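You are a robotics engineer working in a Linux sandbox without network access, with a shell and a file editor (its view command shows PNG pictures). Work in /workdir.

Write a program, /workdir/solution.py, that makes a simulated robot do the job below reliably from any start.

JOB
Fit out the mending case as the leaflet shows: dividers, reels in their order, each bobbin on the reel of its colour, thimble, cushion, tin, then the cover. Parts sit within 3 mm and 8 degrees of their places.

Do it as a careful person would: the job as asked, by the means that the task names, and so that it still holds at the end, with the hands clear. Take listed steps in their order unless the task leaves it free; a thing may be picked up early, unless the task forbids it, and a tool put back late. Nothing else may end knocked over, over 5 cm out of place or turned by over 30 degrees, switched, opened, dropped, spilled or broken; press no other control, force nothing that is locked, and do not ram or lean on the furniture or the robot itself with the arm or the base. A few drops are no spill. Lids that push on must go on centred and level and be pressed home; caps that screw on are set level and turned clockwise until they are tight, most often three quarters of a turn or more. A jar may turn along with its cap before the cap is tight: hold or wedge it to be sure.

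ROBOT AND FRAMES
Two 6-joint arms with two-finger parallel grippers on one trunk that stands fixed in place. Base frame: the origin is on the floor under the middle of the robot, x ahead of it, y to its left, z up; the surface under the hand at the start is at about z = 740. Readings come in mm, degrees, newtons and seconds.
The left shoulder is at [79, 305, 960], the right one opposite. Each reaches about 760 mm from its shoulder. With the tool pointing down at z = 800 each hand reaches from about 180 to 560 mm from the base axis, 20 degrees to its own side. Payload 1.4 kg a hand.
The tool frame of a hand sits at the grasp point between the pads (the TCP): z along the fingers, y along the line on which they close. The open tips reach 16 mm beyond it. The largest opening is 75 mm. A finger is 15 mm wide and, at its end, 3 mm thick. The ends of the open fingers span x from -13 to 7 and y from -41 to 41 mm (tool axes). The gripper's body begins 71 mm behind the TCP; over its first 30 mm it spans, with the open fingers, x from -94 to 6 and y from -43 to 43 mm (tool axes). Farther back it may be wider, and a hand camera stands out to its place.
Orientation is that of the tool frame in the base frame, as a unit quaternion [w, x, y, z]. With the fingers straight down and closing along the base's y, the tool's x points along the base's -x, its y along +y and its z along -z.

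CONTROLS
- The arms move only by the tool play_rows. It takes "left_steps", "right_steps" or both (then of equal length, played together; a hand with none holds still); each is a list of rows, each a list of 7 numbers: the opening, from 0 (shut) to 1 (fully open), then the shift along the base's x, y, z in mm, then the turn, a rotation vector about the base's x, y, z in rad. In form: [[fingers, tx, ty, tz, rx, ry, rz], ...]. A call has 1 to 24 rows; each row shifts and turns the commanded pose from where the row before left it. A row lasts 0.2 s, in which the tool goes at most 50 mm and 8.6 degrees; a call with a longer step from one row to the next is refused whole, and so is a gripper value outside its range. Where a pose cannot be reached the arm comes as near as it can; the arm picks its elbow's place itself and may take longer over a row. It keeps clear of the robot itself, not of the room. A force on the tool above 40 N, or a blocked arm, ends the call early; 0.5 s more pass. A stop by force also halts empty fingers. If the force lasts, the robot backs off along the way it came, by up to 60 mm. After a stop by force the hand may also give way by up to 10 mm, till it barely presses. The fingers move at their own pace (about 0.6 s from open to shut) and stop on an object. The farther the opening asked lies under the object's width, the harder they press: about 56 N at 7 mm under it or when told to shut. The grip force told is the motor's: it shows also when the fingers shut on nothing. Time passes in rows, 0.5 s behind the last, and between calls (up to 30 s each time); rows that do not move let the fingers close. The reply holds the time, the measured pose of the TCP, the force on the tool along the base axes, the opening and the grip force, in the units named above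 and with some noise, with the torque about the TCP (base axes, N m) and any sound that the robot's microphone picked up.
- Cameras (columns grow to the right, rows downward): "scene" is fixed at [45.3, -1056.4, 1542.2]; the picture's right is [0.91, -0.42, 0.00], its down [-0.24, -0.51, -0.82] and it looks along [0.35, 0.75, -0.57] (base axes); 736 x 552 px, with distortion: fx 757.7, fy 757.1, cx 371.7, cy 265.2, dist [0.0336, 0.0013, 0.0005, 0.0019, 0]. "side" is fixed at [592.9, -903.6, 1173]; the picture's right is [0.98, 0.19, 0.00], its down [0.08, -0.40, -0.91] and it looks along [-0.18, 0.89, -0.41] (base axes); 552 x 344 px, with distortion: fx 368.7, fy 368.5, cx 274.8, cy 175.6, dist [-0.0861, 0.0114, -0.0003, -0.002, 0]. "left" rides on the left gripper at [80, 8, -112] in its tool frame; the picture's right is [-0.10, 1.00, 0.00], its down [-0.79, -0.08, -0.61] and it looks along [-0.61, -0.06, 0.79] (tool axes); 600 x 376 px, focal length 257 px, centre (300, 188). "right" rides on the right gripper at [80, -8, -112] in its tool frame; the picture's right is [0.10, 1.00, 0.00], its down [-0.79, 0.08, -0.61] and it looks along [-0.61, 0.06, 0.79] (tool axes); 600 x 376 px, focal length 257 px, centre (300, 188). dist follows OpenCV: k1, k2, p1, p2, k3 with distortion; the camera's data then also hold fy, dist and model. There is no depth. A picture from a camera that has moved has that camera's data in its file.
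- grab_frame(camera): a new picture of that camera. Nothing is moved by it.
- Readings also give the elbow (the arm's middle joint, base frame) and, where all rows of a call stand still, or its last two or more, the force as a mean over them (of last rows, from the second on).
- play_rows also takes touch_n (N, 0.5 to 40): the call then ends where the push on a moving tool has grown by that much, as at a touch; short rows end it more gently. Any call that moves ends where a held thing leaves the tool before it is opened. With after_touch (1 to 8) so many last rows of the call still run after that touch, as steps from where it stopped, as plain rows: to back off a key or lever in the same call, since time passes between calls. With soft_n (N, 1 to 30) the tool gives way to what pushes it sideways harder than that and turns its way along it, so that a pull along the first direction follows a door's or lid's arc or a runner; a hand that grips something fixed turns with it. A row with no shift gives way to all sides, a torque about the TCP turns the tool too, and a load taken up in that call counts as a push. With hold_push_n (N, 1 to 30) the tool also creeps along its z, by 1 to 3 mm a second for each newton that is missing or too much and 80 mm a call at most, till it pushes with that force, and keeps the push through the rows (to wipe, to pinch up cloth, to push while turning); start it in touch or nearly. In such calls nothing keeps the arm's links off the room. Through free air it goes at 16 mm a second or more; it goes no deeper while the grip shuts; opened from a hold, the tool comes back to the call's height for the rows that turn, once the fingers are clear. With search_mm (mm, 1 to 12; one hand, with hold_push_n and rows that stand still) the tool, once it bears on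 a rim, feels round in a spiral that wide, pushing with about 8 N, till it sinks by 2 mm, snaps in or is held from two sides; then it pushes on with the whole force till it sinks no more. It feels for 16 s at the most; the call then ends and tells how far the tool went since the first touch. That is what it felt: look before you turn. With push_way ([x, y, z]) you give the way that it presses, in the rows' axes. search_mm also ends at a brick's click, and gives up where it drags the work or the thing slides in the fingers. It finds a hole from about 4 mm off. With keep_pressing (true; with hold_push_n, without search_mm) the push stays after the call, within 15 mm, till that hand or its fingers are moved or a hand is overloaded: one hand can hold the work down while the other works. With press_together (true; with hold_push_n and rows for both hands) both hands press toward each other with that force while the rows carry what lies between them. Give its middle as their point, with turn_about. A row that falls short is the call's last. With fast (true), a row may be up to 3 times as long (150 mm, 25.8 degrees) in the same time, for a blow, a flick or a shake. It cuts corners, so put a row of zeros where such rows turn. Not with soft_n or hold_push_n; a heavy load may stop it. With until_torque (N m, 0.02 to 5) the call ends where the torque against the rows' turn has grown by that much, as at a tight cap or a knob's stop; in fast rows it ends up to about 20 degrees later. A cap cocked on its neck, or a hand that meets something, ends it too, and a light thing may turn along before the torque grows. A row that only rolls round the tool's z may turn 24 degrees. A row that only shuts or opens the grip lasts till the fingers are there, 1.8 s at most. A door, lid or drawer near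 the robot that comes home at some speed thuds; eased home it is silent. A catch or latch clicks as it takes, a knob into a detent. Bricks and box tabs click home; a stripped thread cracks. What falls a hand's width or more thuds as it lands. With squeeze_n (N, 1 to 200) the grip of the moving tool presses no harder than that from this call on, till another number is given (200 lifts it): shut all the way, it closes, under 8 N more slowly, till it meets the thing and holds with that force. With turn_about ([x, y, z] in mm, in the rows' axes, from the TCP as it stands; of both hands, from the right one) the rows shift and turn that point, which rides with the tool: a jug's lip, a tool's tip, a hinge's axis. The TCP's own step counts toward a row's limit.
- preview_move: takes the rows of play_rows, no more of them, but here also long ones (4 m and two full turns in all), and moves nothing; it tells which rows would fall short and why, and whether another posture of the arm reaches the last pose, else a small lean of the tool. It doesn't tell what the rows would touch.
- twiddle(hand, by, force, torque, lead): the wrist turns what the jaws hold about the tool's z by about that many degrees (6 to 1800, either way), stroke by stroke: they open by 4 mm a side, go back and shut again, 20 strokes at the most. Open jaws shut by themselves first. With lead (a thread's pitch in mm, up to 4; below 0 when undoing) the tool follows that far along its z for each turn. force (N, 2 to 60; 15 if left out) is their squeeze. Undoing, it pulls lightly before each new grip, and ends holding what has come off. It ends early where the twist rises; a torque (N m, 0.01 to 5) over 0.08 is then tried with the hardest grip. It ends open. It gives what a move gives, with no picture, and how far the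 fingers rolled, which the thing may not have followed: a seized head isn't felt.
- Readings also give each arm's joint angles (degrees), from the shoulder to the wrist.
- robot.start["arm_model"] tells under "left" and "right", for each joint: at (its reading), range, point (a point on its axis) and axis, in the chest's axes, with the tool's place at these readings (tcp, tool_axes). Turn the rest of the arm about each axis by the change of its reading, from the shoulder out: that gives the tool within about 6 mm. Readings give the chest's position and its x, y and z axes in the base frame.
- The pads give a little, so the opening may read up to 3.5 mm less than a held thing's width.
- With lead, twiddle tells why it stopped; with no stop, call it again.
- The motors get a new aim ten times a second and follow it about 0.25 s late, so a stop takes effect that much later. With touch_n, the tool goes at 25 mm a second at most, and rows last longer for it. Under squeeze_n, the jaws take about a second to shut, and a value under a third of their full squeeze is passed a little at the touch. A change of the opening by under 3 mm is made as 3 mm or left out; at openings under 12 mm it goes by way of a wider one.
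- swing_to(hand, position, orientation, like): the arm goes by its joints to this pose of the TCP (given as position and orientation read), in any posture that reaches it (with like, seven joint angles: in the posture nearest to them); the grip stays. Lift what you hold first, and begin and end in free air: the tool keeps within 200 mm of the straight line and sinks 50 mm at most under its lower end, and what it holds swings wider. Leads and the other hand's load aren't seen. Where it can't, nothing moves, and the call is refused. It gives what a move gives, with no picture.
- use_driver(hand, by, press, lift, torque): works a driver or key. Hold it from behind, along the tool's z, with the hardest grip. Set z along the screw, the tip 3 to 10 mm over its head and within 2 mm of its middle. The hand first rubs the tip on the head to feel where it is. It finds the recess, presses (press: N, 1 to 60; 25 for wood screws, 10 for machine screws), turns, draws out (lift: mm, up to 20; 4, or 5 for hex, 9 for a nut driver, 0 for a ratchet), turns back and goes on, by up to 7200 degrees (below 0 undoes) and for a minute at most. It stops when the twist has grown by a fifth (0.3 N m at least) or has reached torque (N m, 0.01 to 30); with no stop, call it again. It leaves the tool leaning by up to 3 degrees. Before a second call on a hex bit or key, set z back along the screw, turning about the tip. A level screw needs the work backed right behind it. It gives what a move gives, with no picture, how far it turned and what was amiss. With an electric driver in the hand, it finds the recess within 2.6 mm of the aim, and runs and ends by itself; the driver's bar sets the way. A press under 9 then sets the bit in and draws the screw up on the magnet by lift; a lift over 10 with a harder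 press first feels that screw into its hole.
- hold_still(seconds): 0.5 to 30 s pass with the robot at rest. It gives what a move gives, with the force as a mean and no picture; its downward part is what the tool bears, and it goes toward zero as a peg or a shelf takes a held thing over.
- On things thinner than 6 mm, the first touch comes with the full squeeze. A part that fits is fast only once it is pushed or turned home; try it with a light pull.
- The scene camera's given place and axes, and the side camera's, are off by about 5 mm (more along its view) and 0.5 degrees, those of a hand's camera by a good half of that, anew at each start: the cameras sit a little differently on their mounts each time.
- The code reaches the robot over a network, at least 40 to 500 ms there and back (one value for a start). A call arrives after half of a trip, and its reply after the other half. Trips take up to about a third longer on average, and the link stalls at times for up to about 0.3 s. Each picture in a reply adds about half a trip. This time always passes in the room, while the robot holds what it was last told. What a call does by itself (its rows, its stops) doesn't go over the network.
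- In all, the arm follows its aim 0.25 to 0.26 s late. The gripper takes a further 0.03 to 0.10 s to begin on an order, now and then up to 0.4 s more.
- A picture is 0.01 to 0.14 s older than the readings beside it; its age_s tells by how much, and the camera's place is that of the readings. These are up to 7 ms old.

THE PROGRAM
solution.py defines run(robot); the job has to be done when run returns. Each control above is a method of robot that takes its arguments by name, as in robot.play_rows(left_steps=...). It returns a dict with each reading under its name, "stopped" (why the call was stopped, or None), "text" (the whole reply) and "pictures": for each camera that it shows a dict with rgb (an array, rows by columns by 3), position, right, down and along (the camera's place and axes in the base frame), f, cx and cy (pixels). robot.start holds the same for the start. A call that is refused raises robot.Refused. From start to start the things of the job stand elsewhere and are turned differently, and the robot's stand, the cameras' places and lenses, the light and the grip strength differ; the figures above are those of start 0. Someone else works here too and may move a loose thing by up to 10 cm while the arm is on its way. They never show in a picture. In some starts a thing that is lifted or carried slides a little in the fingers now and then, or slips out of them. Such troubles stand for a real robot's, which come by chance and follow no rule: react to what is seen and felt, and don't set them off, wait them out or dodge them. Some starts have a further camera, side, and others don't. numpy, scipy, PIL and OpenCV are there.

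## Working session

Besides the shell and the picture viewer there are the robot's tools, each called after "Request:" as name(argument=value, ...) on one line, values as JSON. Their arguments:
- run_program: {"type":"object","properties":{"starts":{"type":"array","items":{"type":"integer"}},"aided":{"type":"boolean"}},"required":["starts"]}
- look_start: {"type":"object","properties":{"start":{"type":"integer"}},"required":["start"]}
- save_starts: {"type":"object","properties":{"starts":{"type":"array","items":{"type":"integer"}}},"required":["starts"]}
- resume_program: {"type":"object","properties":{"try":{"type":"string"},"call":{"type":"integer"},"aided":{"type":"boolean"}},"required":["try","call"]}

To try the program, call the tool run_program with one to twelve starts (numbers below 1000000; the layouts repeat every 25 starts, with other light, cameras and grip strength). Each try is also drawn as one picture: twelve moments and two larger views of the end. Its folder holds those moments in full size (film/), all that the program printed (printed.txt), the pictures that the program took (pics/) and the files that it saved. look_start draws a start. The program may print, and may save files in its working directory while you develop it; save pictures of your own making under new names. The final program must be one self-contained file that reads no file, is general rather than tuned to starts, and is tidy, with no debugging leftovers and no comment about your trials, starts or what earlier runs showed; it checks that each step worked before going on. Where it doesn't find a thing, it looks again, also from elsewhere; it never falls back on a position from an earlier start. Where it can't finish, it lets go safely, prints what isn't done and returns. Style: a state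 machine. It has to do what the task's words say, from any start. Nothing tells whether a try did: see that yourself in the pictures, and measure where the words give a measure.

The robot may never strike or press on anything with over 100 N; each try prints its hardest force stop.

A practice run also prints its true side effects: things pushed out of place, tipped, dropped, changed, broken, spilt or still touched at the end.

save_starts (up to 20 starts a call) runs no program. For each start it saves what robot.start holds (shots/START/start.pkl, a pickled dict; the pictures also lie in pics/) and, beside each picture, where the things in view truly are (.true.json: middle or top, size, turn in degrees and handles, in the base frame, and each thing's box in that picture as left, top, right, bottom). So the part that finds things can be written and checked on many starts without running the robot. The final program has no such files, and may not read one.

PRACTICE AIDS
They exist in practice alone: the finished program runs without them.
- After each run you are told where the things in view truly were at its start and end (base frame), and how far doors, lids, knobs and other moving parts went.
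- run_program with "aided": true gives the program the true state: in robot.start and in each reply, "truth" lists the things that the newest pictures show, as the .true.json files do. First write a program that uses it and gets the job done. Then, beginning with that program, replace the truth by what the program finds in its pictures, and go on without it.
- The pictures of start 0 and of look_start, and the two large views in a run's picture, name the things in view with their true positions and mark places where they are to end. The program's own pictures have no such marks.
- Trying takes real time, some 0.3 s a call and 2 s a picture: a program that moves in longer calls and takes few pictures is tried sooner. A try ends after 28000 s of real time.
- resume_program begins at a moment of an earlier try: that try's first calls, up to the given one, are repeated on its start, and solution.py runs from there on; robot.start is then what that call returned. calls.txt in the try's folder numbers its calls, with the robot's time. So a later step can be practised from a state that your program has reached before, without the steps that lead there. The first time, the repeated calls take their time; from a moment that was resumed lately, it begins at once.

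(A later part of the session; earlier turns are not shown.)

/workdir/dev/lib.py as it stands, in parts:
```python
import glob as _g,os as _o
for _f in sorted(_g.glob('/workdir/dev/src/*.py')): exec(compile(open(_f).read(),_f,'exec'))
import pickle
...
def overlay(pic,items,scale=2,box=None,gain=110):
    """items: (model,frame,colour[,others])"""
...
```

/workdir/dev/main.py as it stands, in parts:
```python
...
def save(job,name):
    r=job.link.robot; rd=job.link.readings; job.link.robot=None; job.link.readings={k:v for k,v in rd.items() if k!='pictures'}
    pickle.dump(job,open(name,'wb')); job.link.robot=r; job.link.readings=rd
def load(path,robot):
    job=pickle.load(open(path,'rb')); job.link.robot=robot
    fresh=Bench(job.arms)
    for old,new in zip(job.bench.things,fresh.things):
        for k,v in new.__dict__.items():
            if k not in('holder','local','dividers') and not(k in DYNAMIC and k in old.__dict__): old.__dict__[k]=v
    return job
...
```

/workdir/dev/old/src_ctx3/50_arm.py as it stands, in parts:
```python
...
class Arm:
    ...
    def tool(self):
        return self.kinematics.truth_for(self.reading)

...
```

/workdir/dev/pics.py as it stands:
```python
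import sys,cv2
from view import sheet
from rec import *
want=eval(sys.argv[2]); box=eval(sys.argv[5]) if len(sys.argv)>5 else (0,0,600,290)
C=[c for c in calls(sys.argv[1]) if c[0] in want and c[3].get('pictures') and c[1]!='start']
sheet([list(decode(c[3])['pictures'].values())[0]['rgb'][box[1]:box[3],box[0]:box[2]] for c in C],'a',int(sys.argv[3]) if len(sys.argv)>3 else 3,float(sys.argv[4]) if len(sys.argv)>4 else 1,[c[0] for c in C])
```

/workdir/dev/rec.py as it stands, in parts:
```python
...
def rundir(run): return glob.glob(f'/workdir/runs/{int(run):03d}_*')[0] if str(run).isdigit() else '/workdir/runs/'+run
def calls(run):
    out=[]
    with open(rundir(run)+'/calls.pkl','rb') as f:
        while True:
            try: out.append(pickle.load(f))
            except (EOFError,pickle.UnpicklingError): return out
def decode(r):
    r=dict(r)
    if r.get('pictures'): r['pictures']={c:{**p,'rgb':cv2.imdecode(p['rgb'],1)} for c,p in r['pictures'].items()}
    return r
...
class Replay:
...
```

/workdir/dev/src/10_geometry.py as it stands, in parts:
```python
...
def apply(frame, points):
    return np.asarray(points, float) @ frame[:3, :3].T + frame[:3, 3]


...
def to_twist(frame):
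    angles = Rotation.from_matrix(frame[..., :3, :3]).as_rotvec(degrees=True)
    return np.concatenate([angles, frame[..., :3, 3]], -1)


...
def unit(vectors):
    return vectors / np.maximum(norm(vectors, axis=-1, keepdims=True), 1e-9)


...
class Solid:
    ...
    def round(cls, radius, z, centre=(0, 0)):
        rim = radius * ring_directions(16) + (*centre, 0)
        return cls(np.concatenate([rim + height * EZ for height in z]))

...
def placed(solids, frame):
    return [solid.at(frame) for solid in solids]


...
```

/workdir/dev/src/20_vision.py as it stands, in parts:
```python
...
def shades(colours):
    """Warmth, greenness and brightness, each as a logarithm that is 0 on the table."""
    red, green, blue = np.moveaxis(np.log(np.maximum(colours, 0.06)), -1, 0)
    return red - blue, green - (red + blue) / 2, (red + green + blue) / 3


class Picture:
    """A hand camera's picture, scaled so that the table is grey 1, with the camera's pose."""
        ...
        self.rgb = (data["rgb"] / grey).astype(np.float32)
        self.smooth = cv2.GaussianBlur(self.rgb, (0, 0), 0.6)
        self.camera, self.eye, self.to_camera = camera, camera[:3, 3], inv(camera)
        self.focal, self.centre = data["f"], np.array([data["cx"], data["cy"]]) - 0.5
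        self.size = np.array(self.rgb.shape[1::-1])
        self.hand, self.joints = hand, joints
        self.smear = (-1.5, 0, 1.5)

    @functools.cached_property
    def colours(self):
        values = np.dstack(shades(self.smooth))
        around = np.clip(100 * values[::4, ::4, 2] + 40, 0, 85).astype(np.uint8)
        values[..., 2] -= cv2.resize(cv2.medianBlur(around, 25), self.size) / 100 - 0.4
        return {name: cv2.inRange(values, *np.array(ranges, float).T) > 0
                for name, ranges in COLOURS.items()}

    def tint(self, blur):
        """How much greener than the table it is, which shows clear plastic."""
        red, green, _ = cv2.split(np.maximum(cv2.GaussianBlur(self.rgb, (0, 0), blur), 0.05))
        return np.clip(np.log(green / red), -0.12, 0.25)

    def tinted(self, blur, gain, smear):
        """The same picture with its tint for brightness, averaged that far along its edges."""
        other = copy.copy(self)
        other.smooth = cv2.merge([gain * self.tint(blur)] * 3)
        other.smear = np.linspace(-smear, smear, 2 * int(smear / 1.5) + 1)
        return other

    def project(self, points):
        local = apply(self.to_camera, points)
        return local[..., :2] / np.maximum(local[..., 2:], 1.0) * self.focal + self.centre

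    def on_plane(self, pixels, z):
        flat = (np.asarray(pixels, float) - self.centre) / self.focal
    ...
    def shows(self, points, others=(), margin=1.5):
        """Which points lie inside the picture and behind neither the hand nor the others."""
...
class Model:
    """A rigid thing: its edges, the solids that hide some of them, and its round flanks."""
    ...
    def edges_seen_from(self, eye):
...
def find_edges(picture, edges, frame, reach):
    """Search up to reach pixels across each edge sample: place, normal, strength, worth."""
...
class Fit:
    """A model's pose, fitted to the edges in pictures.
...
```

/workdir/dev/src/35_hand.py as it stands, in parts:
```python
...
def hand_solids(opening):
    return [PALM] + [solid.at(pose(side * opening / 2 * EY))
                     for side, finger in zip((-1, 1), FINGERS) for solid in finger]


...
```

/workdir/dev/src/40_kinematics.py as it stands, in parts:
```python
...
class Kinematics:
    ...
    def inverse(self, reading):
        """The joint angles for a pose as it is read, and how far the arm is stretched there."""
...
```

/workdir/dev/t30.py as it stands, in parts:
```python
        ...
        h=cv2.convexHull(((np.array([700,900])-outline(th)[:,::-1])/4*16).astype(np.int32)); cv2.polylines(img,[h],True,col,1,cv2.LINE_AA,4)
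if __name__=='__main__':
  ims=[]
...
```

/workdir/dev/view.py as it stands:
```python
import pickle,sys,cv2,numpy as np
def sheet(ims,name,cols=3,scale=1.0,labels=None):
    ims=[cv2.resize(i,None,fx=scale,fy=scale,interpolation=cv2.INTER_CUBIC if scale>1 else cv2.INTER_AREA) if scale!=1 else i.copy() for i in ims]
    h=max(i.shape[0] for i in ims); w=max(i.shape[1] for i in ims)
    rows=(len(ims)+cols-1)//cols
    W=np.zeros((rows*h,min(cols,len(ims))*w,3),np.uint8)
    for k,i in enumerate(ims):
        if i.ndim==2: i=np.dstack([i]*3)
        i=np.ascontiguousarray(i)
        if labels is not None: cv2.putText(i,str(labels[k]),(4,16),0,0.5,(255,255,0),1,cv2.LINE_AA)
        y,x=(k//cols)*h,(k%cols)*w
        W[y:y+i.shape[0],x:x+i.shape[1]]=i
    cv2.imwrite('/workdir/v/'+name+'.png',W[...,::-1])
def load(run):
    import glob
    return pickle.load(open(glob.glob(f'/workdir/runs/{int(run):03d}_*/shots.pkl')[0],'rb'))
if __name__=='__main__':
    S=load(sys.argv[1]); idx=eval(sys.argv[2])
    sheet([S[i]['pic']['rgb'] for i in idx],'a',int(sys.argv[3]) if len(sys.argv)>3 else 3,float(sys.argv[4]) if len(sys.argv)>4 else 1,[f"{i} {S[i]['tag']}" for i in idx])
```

```bash
cd /workdir/runs/019_start24; grep -E "STATE|PRINT" log.txt | cut -c1-150 | head -90; ls
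```

```text
103 STATE PLAN  t=104 cpu=0
103 STATE PULL_CASE left [25. 67. 35.] tilt 30 [451.  38.] by [  0.   0.  30. -51.   2.   0.] t=104 cpu=3
124 STATE PLAN  t=128 cpu=3
124 STATE PICK long divider left tilt 15 cost 46 from [405. 365.] yaw -76 to [0. 0.] yaw 0 seat True t=128 cpu=4
139 STATE SEAT  t=143 cpu=5
158 STATE CHECK  t=161 cpu=5
160 PRINT in place: long divider
160 STATE PLAN  t=162 cpu=5
160 STATE PICK short divider 1 left tilt 10 cost 86 from [367. 356.] yaw -76 to [-60.   0.] yaw 90 seat True t=162 cpu=5
174 STATE SEAT  t=176 cpu=6
193 STATE CHECK  t=195 cpu=6
195 PRINT in place: short divider 1
195 STATE PLAN  t=196 cpu=6
195 STATE PICK short divider 2 left tilt 0 cost 85 from [328. 346.] yaw -76 to [0. 0.] yaw -90 seat True t=196 cpu=6
208 STATE SEAT  t=211 cpu=6
227 STATE CHECK  t=229 cpu=7
229 PRINT in place: short divider 2
229 STATE PLAN  t=230 cpu=7
229 STATE PICK short divider 3 left tilt 0 cost 80 from [289. 336.] yaw -76 to [60.  0.] yaw -90 seat True t=230 cpu=7
242 STATE SEAT  t=242 cpu=7
261 STATE CHECK  t=262 cpu=8
263 PRINT in place: short divider 3
263 STATE PLAN  t=262 cpu=8
263 STATE PICK red reel left tilt 15 cost 18 from [295. -36.] yaw -60 to [-90.  33.] yaw 0 seat True t=262 cpu=8
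276 STATE SEAT  t=276 cpu=8
298 STATE CHECK  t=297 cpu=9
300 PRINT in place: red reel
300 STATE PLAN  t=298 cpu=9
300 STATE PICK blue reel right tilt 20 cost 27 from [ 469. -374.] yaw -15 to [-30.  33.] yaw 150 seat True t=298 cpu=9
314 STATE SEAT  t=314 cpu=9
333 STATE CHECK  t=335 cpu=10
335 PRINT in place: blue reel
335 STATE PLAN  t=336 cpu=10
335 STATE PICK green reel right tilt 20 cost 26 from [ 388. -243.] yaw 15 to [30. 33.] yaw 150 seat True t=336 cpu=10
348 STATE SEAT  t=350 cpu=10
370 STATE CHECK  t=372 cpu=11
372 PRINT in place: green reel
372 STATE PLAN  t=373 cpu=11
372 STATE PICK black reel left tilt 15 cost 22 from [254.  39.] yaw -60 to [90. 33.] yaw 0 seat True t=373 cpu=11
380 PRINT PICK: the black reel is not where it was
380 STATE RECOVER  t=385 cpu=11
381 STATE PLAN  t=386 cpu=11
381 STATE SEARCH  t=386 cpu=11
387 STATE PLAN  t=392 cpu=11
387 STATE PICK black reel left tilt 15 cost 21 from [256. -30.] yaw -60 to [90. 33.] yaw 0 seat True t=392 cpu=11
401 STATE SEAT  t=405 cpu=12
417 STATE CHECK  t=422 cpu=12
419 PRINT in place: black reel
419 STATE PLAN  t=423 cpu=12
419 STATE PICK red bobbin right tilt 20 cost 44 from [ 291. -345.] yaw -60 to [-90.  33.] yaw 105 seat True t=423 cpu=12
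433 STATE SEAT  t=439 cpu=12
470 STATE CHECK  t=471 cpu=13
472 PRINT in place: red bobbin
472 STATE PLAN  t=472 cpu=13
472 STATE PICK blue bobbin right tilt 20 cost 39 from [ 586. -285.] yaw 0 to [-30.  33.] yaw 105 seat True t=472 cpu=13
486 STATE SEAT  t=487 cpu=13
511 STATE CHECK  t=508 cpu=14
513 PRINT in place: blue bobbin
513 STATE PLAN  t=509 cpu=14
513 STATE PICK green bobbin left tilt 15 cost 36 from [320. -78.] yaw -60 to [30. 33.] yaw 15 seat True t=509 cpu=14
528 STATE SEAT  t=529 cpu=14
547 STATE CHECK  t=545 cpu=15
549 PRINT in place: green bobbin
549 STATE PLAN  t=546 cpu=15
549 STATE PICK black bobbin left tilt 25 cost 42 from [593.  91.] yaw -15 to [90. 33.] yaw 15 seat True t=546 cpu=15
562 STATE SEAT  t=559 cpu=15
584 STATE CHECK  t=577 cpu=16
586 PRINT in place: black bobbin
586 STATE PLAN  t=578 cpu=16
586 STATE PICK thimble right tilt 5 cost 13 from [ 343. -312.] yaw 0 to [-90. -33.] yaw 105 seat True t=578 cpu=16
600 STATE SEAT  t=594 cpu=16
625 STATE CHECK  t=616 cpu=17
627 PRINT in place: thimble
627 STATE PLAN  t=617 cpu=17
627 STATE PICK cushion right tilt 25 cost 53 from [ 591. -102.] yaw 15 to [-30. -33.] yaw 180 seat True t=617 cpu=17
640 STATE SEAT  t=630 cpu=17
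670 PRINT SEAT: the case is not where it was
670 STATE RECOVER  t=656 cpu=18
671 STATE PLAN  t=658 cpu=18
671 STATE SEARCH  t=658 cpu=18
678 STATE PLAN  t=670 cpu=19
678 STATE PICK cushion right tilt 25 cost 49 from [ 245. -446.] yaw -35 to [-30. -33.] yaw 150 seat True t=670 cpu=19
678 STATE SEAT  t=670 cpu=19
692 STATE CHECK  t=688 cpu=20
694 PRINT in place: cushion
694 STATE PLAN  t=689 cpu=20
694 STATE PICK tin right tilt 15 cost 24 from [ 475. -210.] yaw 15 to [ 30. -33.] yaw 150 seat True t=689 cpu=20
708 STATE SEAT  t=704 cpu=20
727 STATE CHECK  t=721 cpu=20
729 PRINT in place: tin
calls.pkl
calls.txt
ck
film
film.png
log.txt
pics
printed.txt
solution.py
```

```bash
cd /workdir/runs/019_start24; awk '$1>=729 && $1<=830' log.txt | cut -c1-130 | head -70
```

```text
729    fit case 3 0.84 207 [-0.3 -0.   0.2 -1.2 -0.1  0.4]
729    fit tin 3 0.77 86 [-0.3  0.3 -0.  -0.3  0.5 -0.4]
729 PRINT in place: tin
729 STATE PLAN  t=722 cpu=20
729 STATE PICK cover left tilt 30 cost 17 from [628. 354.] yaw -4 to [0. 0.] yaw 0 seat True t=722 cpu=21
734    fit cover 3 0.27 28 [-0.  -0.   2.2 -0.2  2.1  0. ]
737    fit cover 3 0.23 25 [-0.  -0.   0.3 -0.6  0.3 -0.1]
737    fit cover 5 0.27 29 [-0.  -0.   0.1  2.5  0.6  0.1]
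739   hold cover [-0.  -0.1  0.1 -1.4  0.2 -0.2] F [-4.2  0.1 -1.2] w 24.5
743    fit cover 3 0.36 38 [-0.  -0.1 -1.6  0.   0.6 -0.1]
743 STATE SEAT  t=739 cpu=21
746    fit case 3 0.18 40 [-0.3 -0.   1.2  1.9 -1.  -0. ]
746    fit case 5 0.19 43 [-0.3 -0.1  1.4  1.  -3.3  0.5]
746   sight [-0.1  0.2  0.2 -5.2 -1.3 48.4] F [ 1.4 -1.9 -2.5] w 24.5
749    fit case 3 0.20 43 [-0.3  0.1  1.2  1.  -2.5 -0.4]
749    fit case 5 0.16 32 [-0.4 -0.1 -3.3  2.6 -5.7 -0.2]
749   sight [-0.6 -0.  -0.3  0.2 -1.3 31.6] F [-2.   0.7 -2.3] w 24.5
752    fit case 3 0.19 40 [-0.3 -0.1  1.3  0.1 -2.7 -0.1]
752    fit case 5 0.18 38 [-0.3 -0.   1.2  0.7 -2.8 -0.3]
752   sight [-0.5 -0.   0.2 -0.7 -2.1 28.2] F [-2.7  0.1 -2.8] w 24.5
755    fit case 3 0.20 42 [-0.2 -0.1  1.2  0.1 -1.9  0.1]
755    fit case 5 0.35 65 [-0.8 -0.2 -2.1  1.7 -9.   0. ]
755   sight [-0.3 -0.1  0.  -0.7 -1.4 28.1] F [-0.3 -1.2 -2.6] w 24.5
758    fit case 3 0.18 37 [-0.1  0.1  1.2  0.9 -1.5 -0.5]
758    fit case 5 0.35 68 [-0.7 -0.1 -2.2  1.7 -8.1 -0.2]
758   sight [-0.1  0.1 -0.   1.  -0.  29.6] F [-3.8  1.5 -2.1] w 24.5
761    fit case 3 0.20 38 [-0.2  0.2  0.7 -0.8 -1.8 -0.7]
761    fit case 5 0.22 42 [-0.4 -0.1 -2.5 -0.7 -5.1 -0. ]
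761   sight [-0.1 -0.8 -0.   4.5  0.1 20.8] F [-2.5  2.1  5. ] w 24.5
763    fit case 3 0.21 41 [-0.2  0.2  0.5  0.3 -2.  -1.3]
763    fit case 5 0.23 43 [-0.3 -0.  -2.5 -0.5 -5.1  0. ]
763   sight [-0.1 -0.8 -0.   4.5  0.1 20.8] F [-2.   0.7  5.7] w 24.5
767    fit case 3 0.17 35 [-0.4  0.   1.2  0.5 -0.  -0. ]
767    fit case 5 0.24 49 [-0.7 -0.3 -1.3  0.4 -5.2  0.6]
767   sight [ 0.7  0.2 -0.3 -0.2  2.8 29.2] F [ 0.4 -0.1 -4. ] w 24.5
770    fit case 3 0.14 31 [-0.3 -0.   1.   1.3 -0.3  0.5]
770    fit case 5 0.14 29 [-0.4 -0.3 -2.8  1.9 -4.   1. ]
770   sight [ 0.2  0.  -0.3 -0.6  1.2 28.6] F [ 1.1 -1.3 -2.6] w 24.5
773    fit case 3 0.14 29 [-0.1  0.   1.1  1.1 -0.9  0.3]
773    fit case 5 0.15 31 [-0.5 -0.3 -3.3  1.6 -4.   0.8]
773   sight [ 0.1 -0.   0.   0.8  0.2 29.6] F [-1.1  0.8 -4. ] w 24.5
776    fit case 3 0.15 30 [-0.1  0.1  0.4 -0.8 -0.3 -0.3]
776    fit case 5 0.26 48 [-0.4 -0.1 -1.4 -1.1 -6.6  0.2]
776   sight [-0.3 -0.7  0.1  2.8 -0.9 20.8] F [-1.2  1.4  5.4] w 24.5
778    fit case 3 0.14 28 [-0.2  0.1  0.2 -1.  -0.3 -0.3]
778    fit case 5 0.25 46 [-0.4 -0.1 -1.3 -1.3 -6.6  0.2]
778   sight [-0.3 -0.7  1.1  3.  -0.8 20.8] F [-0.8  1.2  6.2] w 24.5
782    fit case 3 0.16 34 [-0.1  0.   1.5  0.7 -0.2  0.3]
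782    fit case 5 0.18 39 [-0.5 -0.1  0.3  0.7 -2.4  0.3]
782   sight [ 0.3 -0.2  0.3  1.3 -0.  29.8] F [ 0.4 -0.9 -4.1] w 24.5
785    fit case 3 0.16 33 [-0.3 -0.   0.9 -0.  -0.8  0.2]
785    fit case 5 0.19 41 [-0.3 -0.   0.7  0.5 -2.5 -0.1]
785   sight [ 0.   0.2 -0.1 -1.4  0.5 30.6] F [-0.7  0.7 -3.8] w 24.5
788    fit case 3 0.14 30 [-0.3 -0.1  0.7  0.1 -1.3  0.2]
788    fit case 5 0.17 36 [-0.2 -0.1  1.3 -0.1 -2.8  0.1]
788   sight [-0.2  0.2  0.  -0.8 -0.3 29.4] F [-1.6  1.3 -3.4] w 24.5
791    fit case 3 0.14 27 [-0.2  0.1  1.  -1.2  0.5 -0.6]
791    fit case 5 0.18 36 [-0.3  0.1  1.  -1.6 -3.9 -0.2]
791   sight [-0.7 -1.  -0.1  4.5 -2.6 20.5] F [-0.5  1.3  6.9] w 24.5
793    fit case 3 0.14 28 [-0.2  0.1  1.3 -1.3  0.4 -0.6]
793    fit case 5 0.18 35 [-0.2  0.2  1.3 -1.1 -3.7 -0.5]
793   sight [-0.7 -1.  -1.1  4.4 -2.7 20.5] F [-0.9  0.7  5.5] w 24.5
797    fit case 3 0.15 33 [ 0.1 -0.   1.3  1.   0.1  0.4]
797    fit case 5 0.16 34 [-0.2 -0.1  0.5  0.6 -2.1  0.5]
797   sight [ 0.4 -0.1 -0.2  0.1  0.8 29.8] F [ 1.1 -1.  -4.3] w 24.5
800    fit case 3 0.15 31 [-0.2 -0.   0.8  0.4  0.9  0. ]
800    fit case 5 0.18 37 [-0.2 -0.1  0.8  0.1 -3.4  0.2]
800   sight [ 0.   0.2 -0.1 -0.1  0.5 30.9] F [-2.   1.1 -2.8] w 24.5
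803    fit case 3 0.14 27 [-0.2  0.1  1.  -1.7  0.  -0.6]
803    fit case 5 0.18 35 [-0.2  0.2  1.1 -1.4 -3.5 -0.5]
```

```bash
cd /workdir/dev; python pics.py 19 "[729,734,737,743,746,749]" 2 1.3 "(0,0,600,376)"
```

```text
(no output)
```

View /workdir/v/a.png

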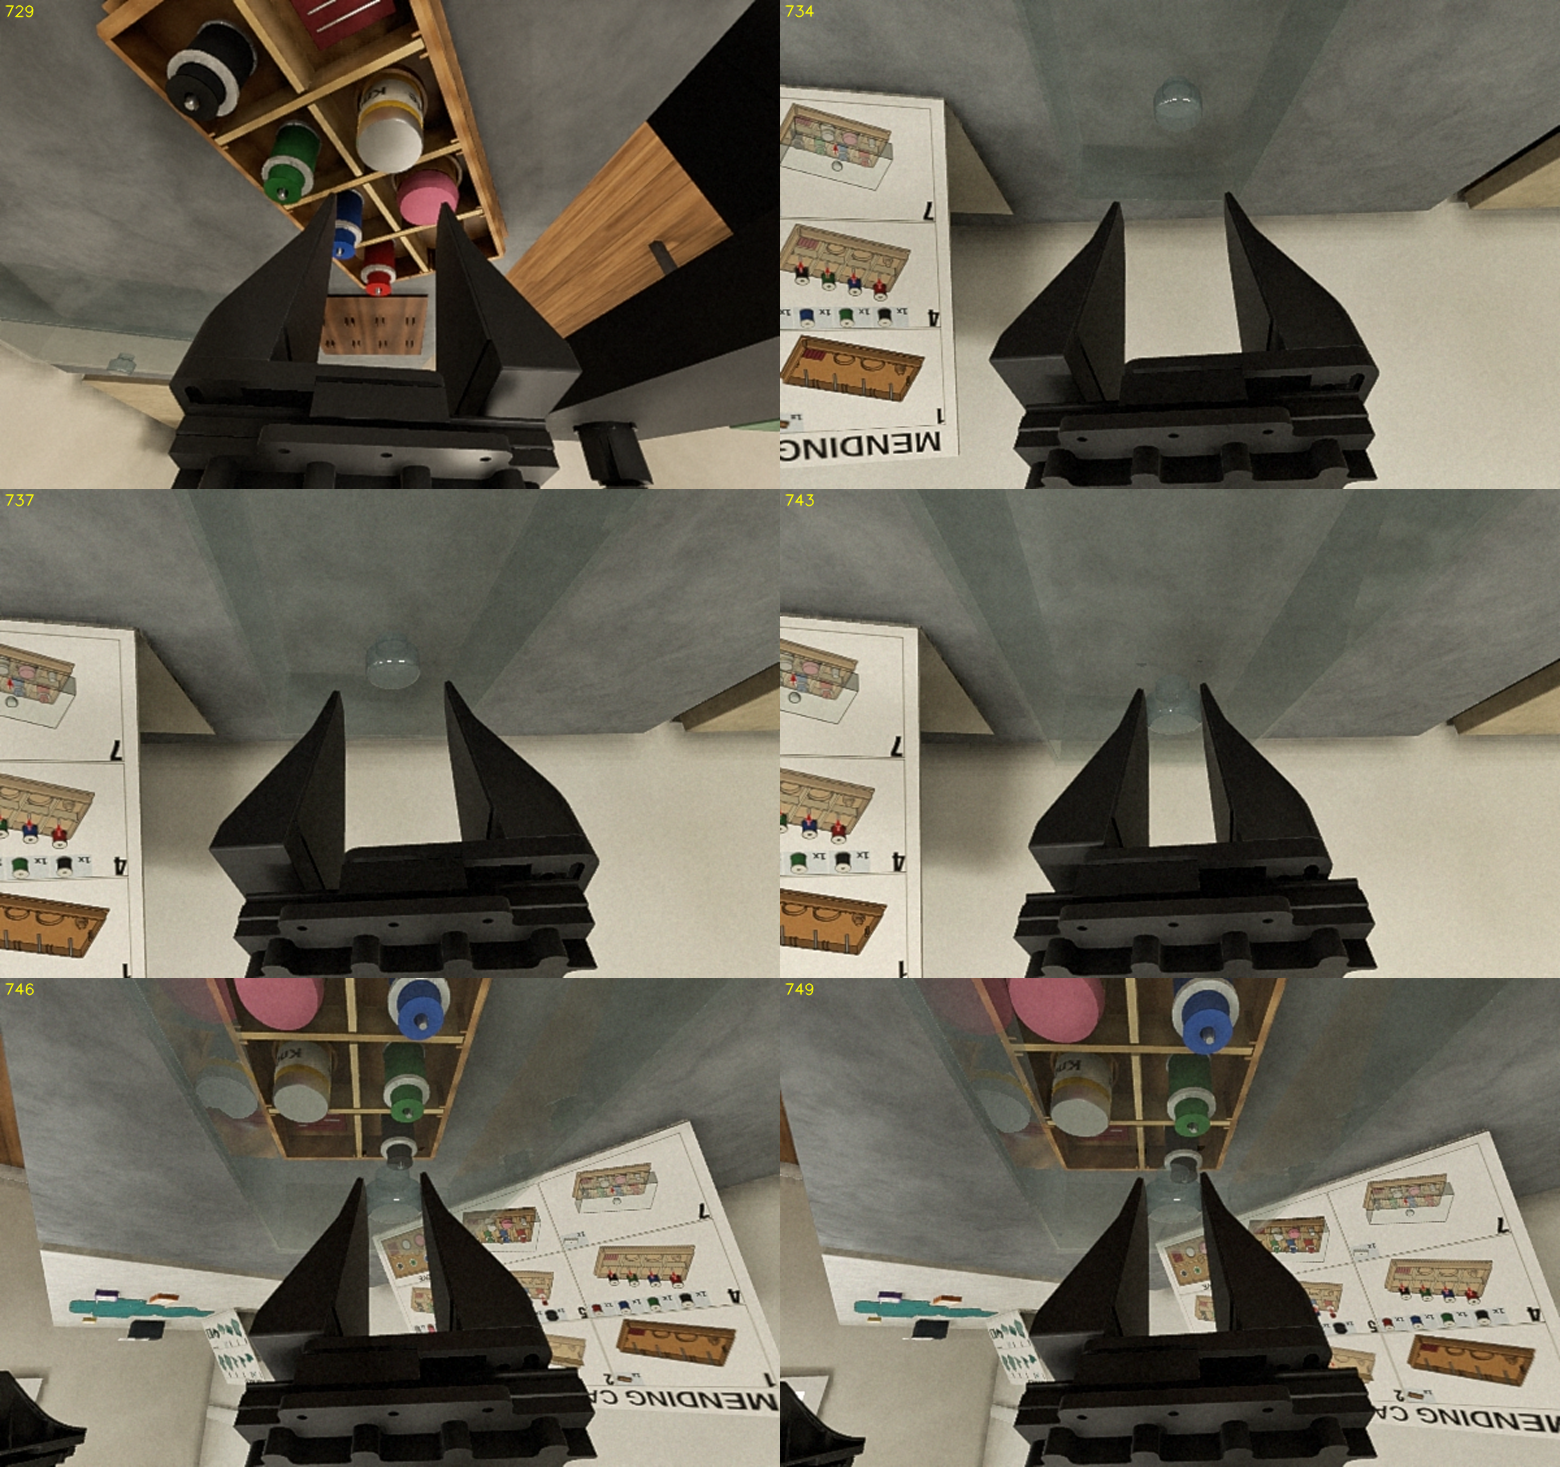

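```bash
cd /workdir/dev; cat > t40.py <<'EOF'
"""replay a run from a checkpoint and collect the pictures as the job saw them"""
from lib import *
import main
from rec import *
def replay(run,ck,stop):
    r=Replay(run,stop,int(ck.split('_')[0])); job=main.load(rundir(run)+'/ck/'+ck+'.pk',r)
    return r,job
def pictures(run,ck,numbers,side):
    r,job=replay(run,ck,0); arm=[a for a in job.arms if a.side==side][0]; C={c[0]:c for c in calls(run)}; out=[]
    for n in numbers:
        job.link.readings=C[n-1][3]; view=decode(C[n][3])['pictures'][side]
        tool,(joints,_)=arm.pose,arm.kinematics.inverse(arm.reading)
        p=Picture(view,tool@arm.mount,arm.grey,placed(hand_solids(arm.width),tool),joints); p.tool=tool; out.append(p)
    return job,out
if __name__=='__main__':
    job,P=pictures(19,'729_PICK',[734,737,743],'left'); c=job.bench.cover; c.put(job.move.source); ims=[]
    for i,p in enumerate(P):
        g=c.pose if i<2 else p.tool@inv(job.move.grip)
        f=c.fit(p,g,[],WIDE); print(f.support,f.count,to_twist(inv(g)@f.pose))
        t=p.tinted(1.3,15,12); t.rgb=t.smooth*.6+.5
        ims+= [overlay(t,[],1.3,(0,0,600,260)),overlay(t,[(COVER,f.pose,(255,0,0)),(KNOB,f.pose,(0,255,0))],1.3,(0,0,600,260))]
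    sheet(ims,'a',2,1)
EOF
python t40.py
```

```text
0.30097087378640774 31.0 [-0.03 -0.05  0.84  0.64  4.35  0.04]
0.3944954128440367 43.0 [ 0.02 -0.1  -0.08  6.45  5.    0.31]
0.21495327102803738 23.0 [ 0.   -0.02 -0.43  4.23 -1.14  0.27]
```

View /workdir/v/a.png

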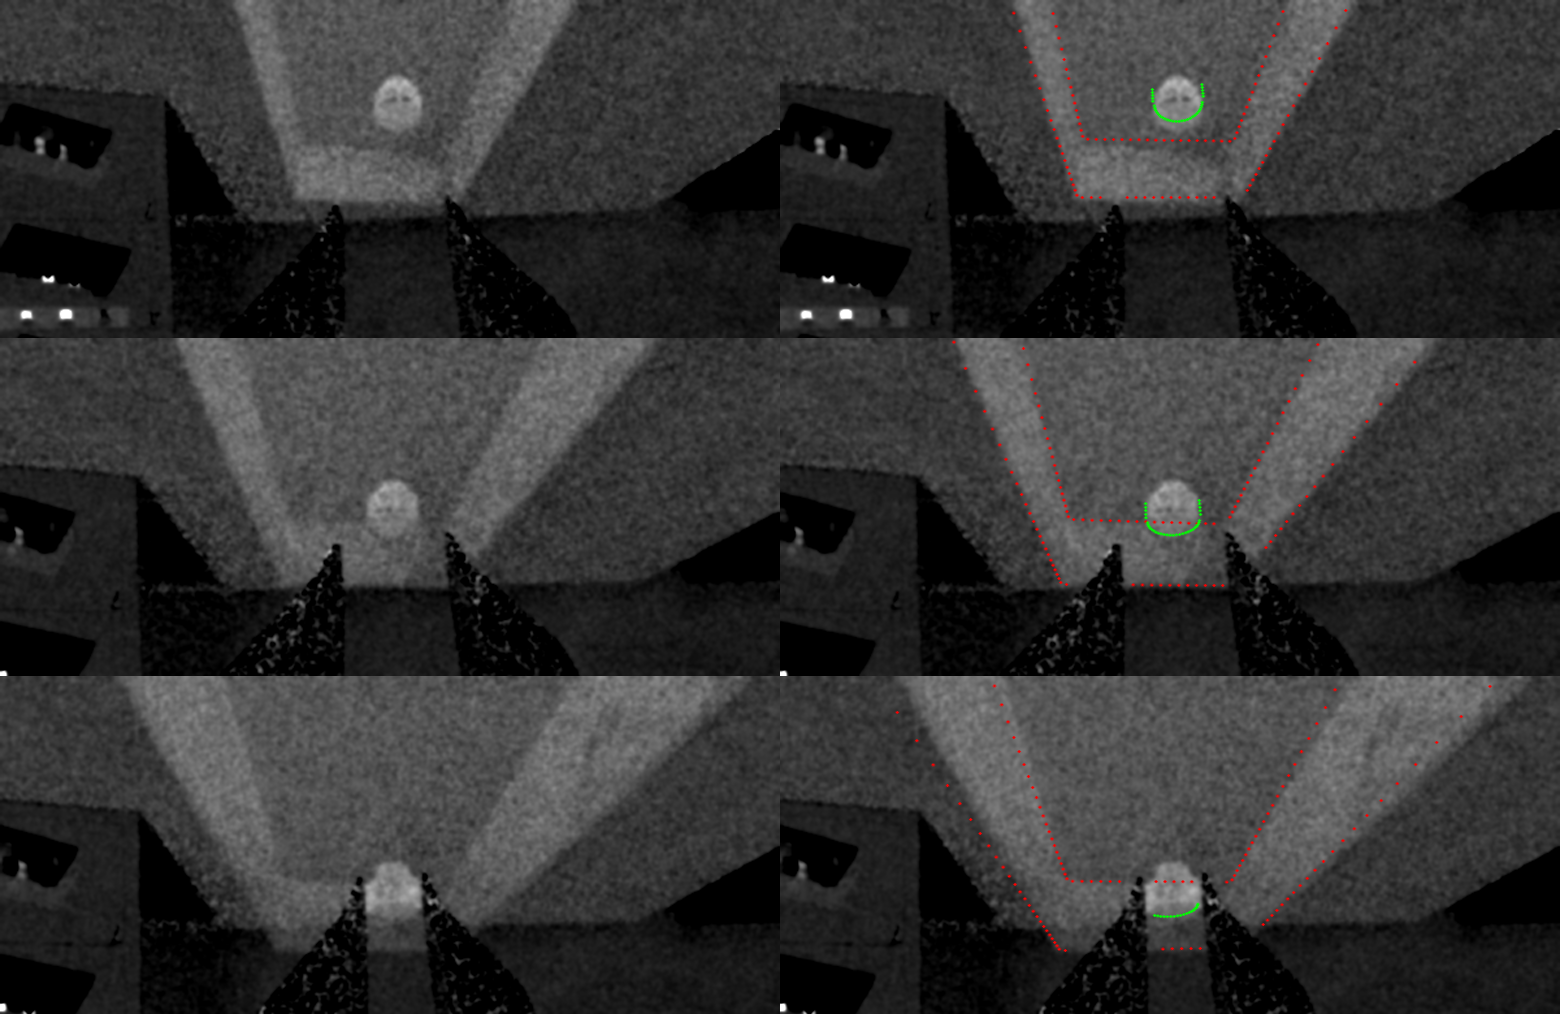

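```bash
cd /workdir/dev; cp -r src old/src_ctx4; python - <<'EOF'
import re
def sub(f,a,b,n=1):
    p='/workdir/dev/src/'+f; s=open(p).read(); assert s.count(a)>=1,(f,a); open(p,'w').write(s.replace(a,b) if n==0 else s.replace(a,b,n))
sub('20_vision.py','''    def tint(self, blur):
        """How much greener than the table it is, which shows clear plastic."""
        red, green, _ = cv2.split(np.maximum(cv2.GaussianBlur(self.rgb, (0, 0), blur), 0.05))
        return np.clip(np.log(green / red), -0.12, 0.25)

    def tinted(self, blur, gain, smear):
        """The same picture with its tint for brightness, averaged that far along its edges."""
        other = copy.copy(self)
        other.smooth = cv2.merge([gain * self.tint(blur)] * 3)
        other.smear = np.linspace(-smear, smear, 2 * int(smear / 1.5) + 1)
        return other
''','''    @functools.cached_property
    def greyish(self):
        warmth, greenness, brightness = shades(cv2.GaussianBlur(self.rgb, (0, 0), 1.2))
        grey = (np.abs(warmth) < 0.3) & (np.abs(greenness) < 0.2) & (np.abs(brightness) < 0.7)
        return cv2.erode(grey.astype(np.uint8), np.ones((3, 3), np.uint8)) > 0

    def tint(self, blur):
        """How much greener than the table its greyish parts are, which shows clear plastic."""
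        red, green, _ = cv2.split(cv2.GaussianBlur(self.rgb * self.greyish[..., None], (0, 0), blur))
        return np.log((green + 1e-3) / (red + 1e-3))

    def tinted(self, blur, smear):
        """The same picture with its tint for brightness, averaged that far along its edges."""
        other = copy.copy(self)
        other.smooth = cv2.merge([8 * blur * self.tint(blur)] * 3)
        other.smear = np.linspace(-smear, smear, 2 * int(smear / blur) + 1)
        return other
''')
EOF
cat > t41.py <<'EOF'
from t40 import *
def cfit(p,guess,spread,reaches=WIDE):
    knob=Fit([p.tinted(1.5,1.5)],KNOB,guess,(0.01,0.01,0.01,*spread[3:]),reaches)
    if knob.support>.4: guess,spread=knob.pose,(*spread[:3],1,1,.3)
    return knob,Fit([p.tinted(2.5,12)],COVER,guess,spread,(16,10,6,4,4))
job,P=pictures(19,'729_PICK',[734,737,743,746,749],'left'); c=job.bench.cover; c.put(job.move.source); ims=[]
for i,p in enumerate(P):
    g=c.pose if i<2 else p.tool@inv(job.move.grip)
    k,f=cfit(p,g,(1,1,3,6,6,1)); print(round(k.support,2),round(f.support,2),f.count,to_twist(inv(g)@k.pose),to_twist(inv(g)@f.pose))
    t=p.tinted(2.5,12); t.rgb=t.smooth*.5+.5
    ims+= [overlay(t,[(COVER,f.pose,(255,0,0)),(KNOB,f.pose,(0,255,0))],1.2,(0,0,600,260))]
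sheet(ims,'a',2,1)
EOF
python t41.py
```

```text
0.17 0.42 45.0 [-0.    0.    0.    2.54  3.5   0.08] [ 0.01 -0.32 -0.6   4.72  5.52  0.38]
0.34 0.34 36.0 [-0.    0.   -0.    2.26  2.79  0.11] [ 0.1  -0.2  -0.2   0.4   5.52  0.27]
0.55 0.45 48.0 [-0.    0.    0.    4.52  0.42  0.3 ] [ 0.24 -0.58 -2.32  4.61  1.15  0.32]
0.42 0.14 15.0 [ 0.    0.   -0.    1.26 -0.48  0.08] [ 0.19  0.07 -0.77  1.24 -0.09  0.07]
0.22 0.2 21.0 [-0.    0.   -0.    3.86  1.12  0.27] [ 0.    0.07 -1.82 -0.36  1.34  0.04]
```

View /workdir/v/a.png

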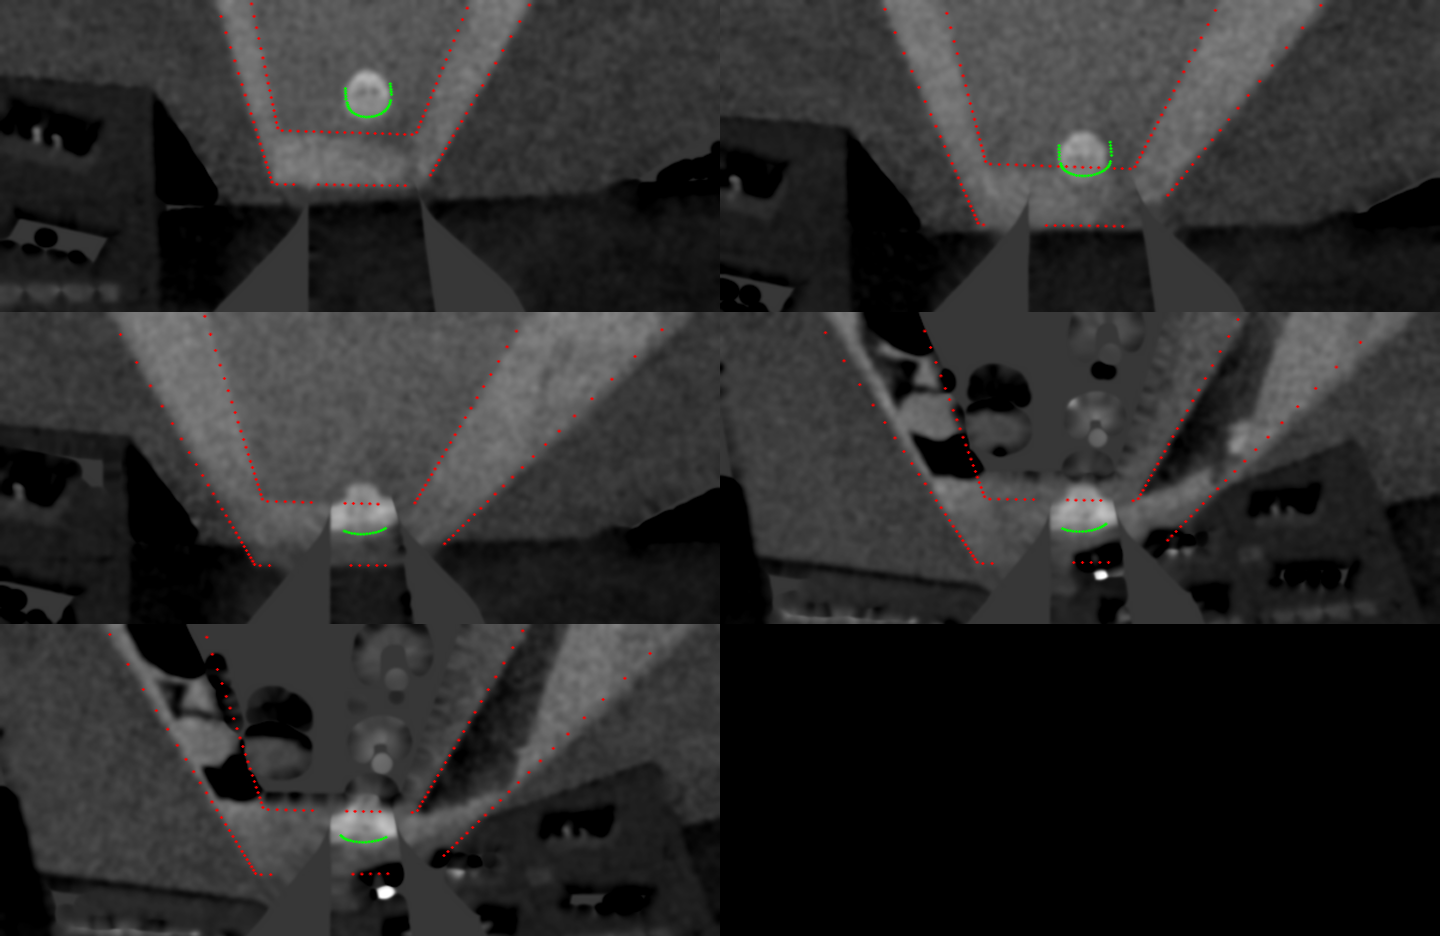

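```bash
cd /workdir/dev; cat > t41.py <<'EOF'
from t40 import *
job,P=pictures(19,'729_PICK',[734,737,743,746,749],'left'); c=job.bench.cover; c.put(job.move.source); ims=[]
for i,p in enumerate(P[:3]):
    g=c.pose if i<2 else p.tool@inv(job.move.grip)
    t=p.tinted(2.5,12); t.rgb=t.smooth*.5+.5
    both=Model([COVER.edges,KNOB.edges],flanks=KNOB.flanks)
    f=Fit([t],COVER,g,(3,3,3,10,10,10),(16,10,6,4,4,4)); print(round(f.support,2),f.count,to_twist(inv(g)@f.pose))
    e=both.edges_seen_from(apply(inv(f.pose),p.eye)); e=e[p.shows(apply(f.pose,e[:,0]))]
    u,n,s,w=find_edges(t,e,f.pose,8); d=((u-p.project(apply(f.pose,e[:,0])))*n).sum(1)
    for z in np.unique(e[:,0,2].round()):
        for ax in ((1,0),(-1,0),(0,1),(0,-1)):
            k=(e[:,0,2].round()==z)&(unit(e[:,1])[:,:2]@ax>.9)
            if k.sum()>3: print('  ',z,ax,k.sum(),np.median(d[k]).round(1),(1.48*np.median(np.abs(d[k]-np.median(d[k])))).round(1),np.median(s[k]).round(3))
    ims+= [overlay(t,[(both,f.pose,(255,0,0))],2,(130,0,530,230))]
sheet(ims,'a',2,1)
EOF
python t41.py
```

```text
0.54 57.0 [ 0.52 -0.48 -0.58  6.56  5.77  0.48]
   0.0 (1, 0) 16 0.3 0.9 0.058
   0.0 (-1, 0) 17 1.0 0.4 0.059
   0.0 (0, 1) 18 2.4 2.8 0.06
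   62.0 (1, 0) 20 0.1 0.4 0.129
   62.0 (-1, 0) 20 0.1 0.4 0.132
   62.0 (0, 1) 15 -0.3 0.6 0.116
   83.0 (-1, 0) 5 1.7 1.3 0.132
   83.0 (0, 1) 7 0.0 0.7 0.103
0.39 42.0 [ 0.24 -0.88  0.03  5.39  5.63  0.78]
   0.0 (1, 0) 19 0.3 2.0 0.06
   0.0 (-1, 0) 20 0.1 0.7 0.067
   0.0 (0, 1) 17 -0.3 1.4 0.03
   62.0 (1, 0) 23 0.2 0.5 0.103
   62.0 (-1, 0) 17 0.4 3.2 0.099
   62.0 (0, 1) 11 -0.1 0.5 0.179
   83.0 (-1, 0) 5 5.7 1.7 0.098
   83.0 (0, 1) 7 -1.2 0.7 0.068
0.6 64.0 [ 0.25 -0.34 -2.6   3.45  2.18  1.35]
   0.0 (1, 0) 20 -0.1 0.5 0.062
   0.0 (-1, 0) 22 -0.3 0.6 0.065
   0.0 (0, 1) 11 1.2 0.8 0.067
   62.0 (1, 0) 25 0.2 0.9 0.09
   62.0 (-1, 0) 21 -0.5 1.1 0.08
   62.0 (0, 1) 7 0.1 0.1 0.094
   83.0 (0, 1) 7 0.3 1.2 0.096
```

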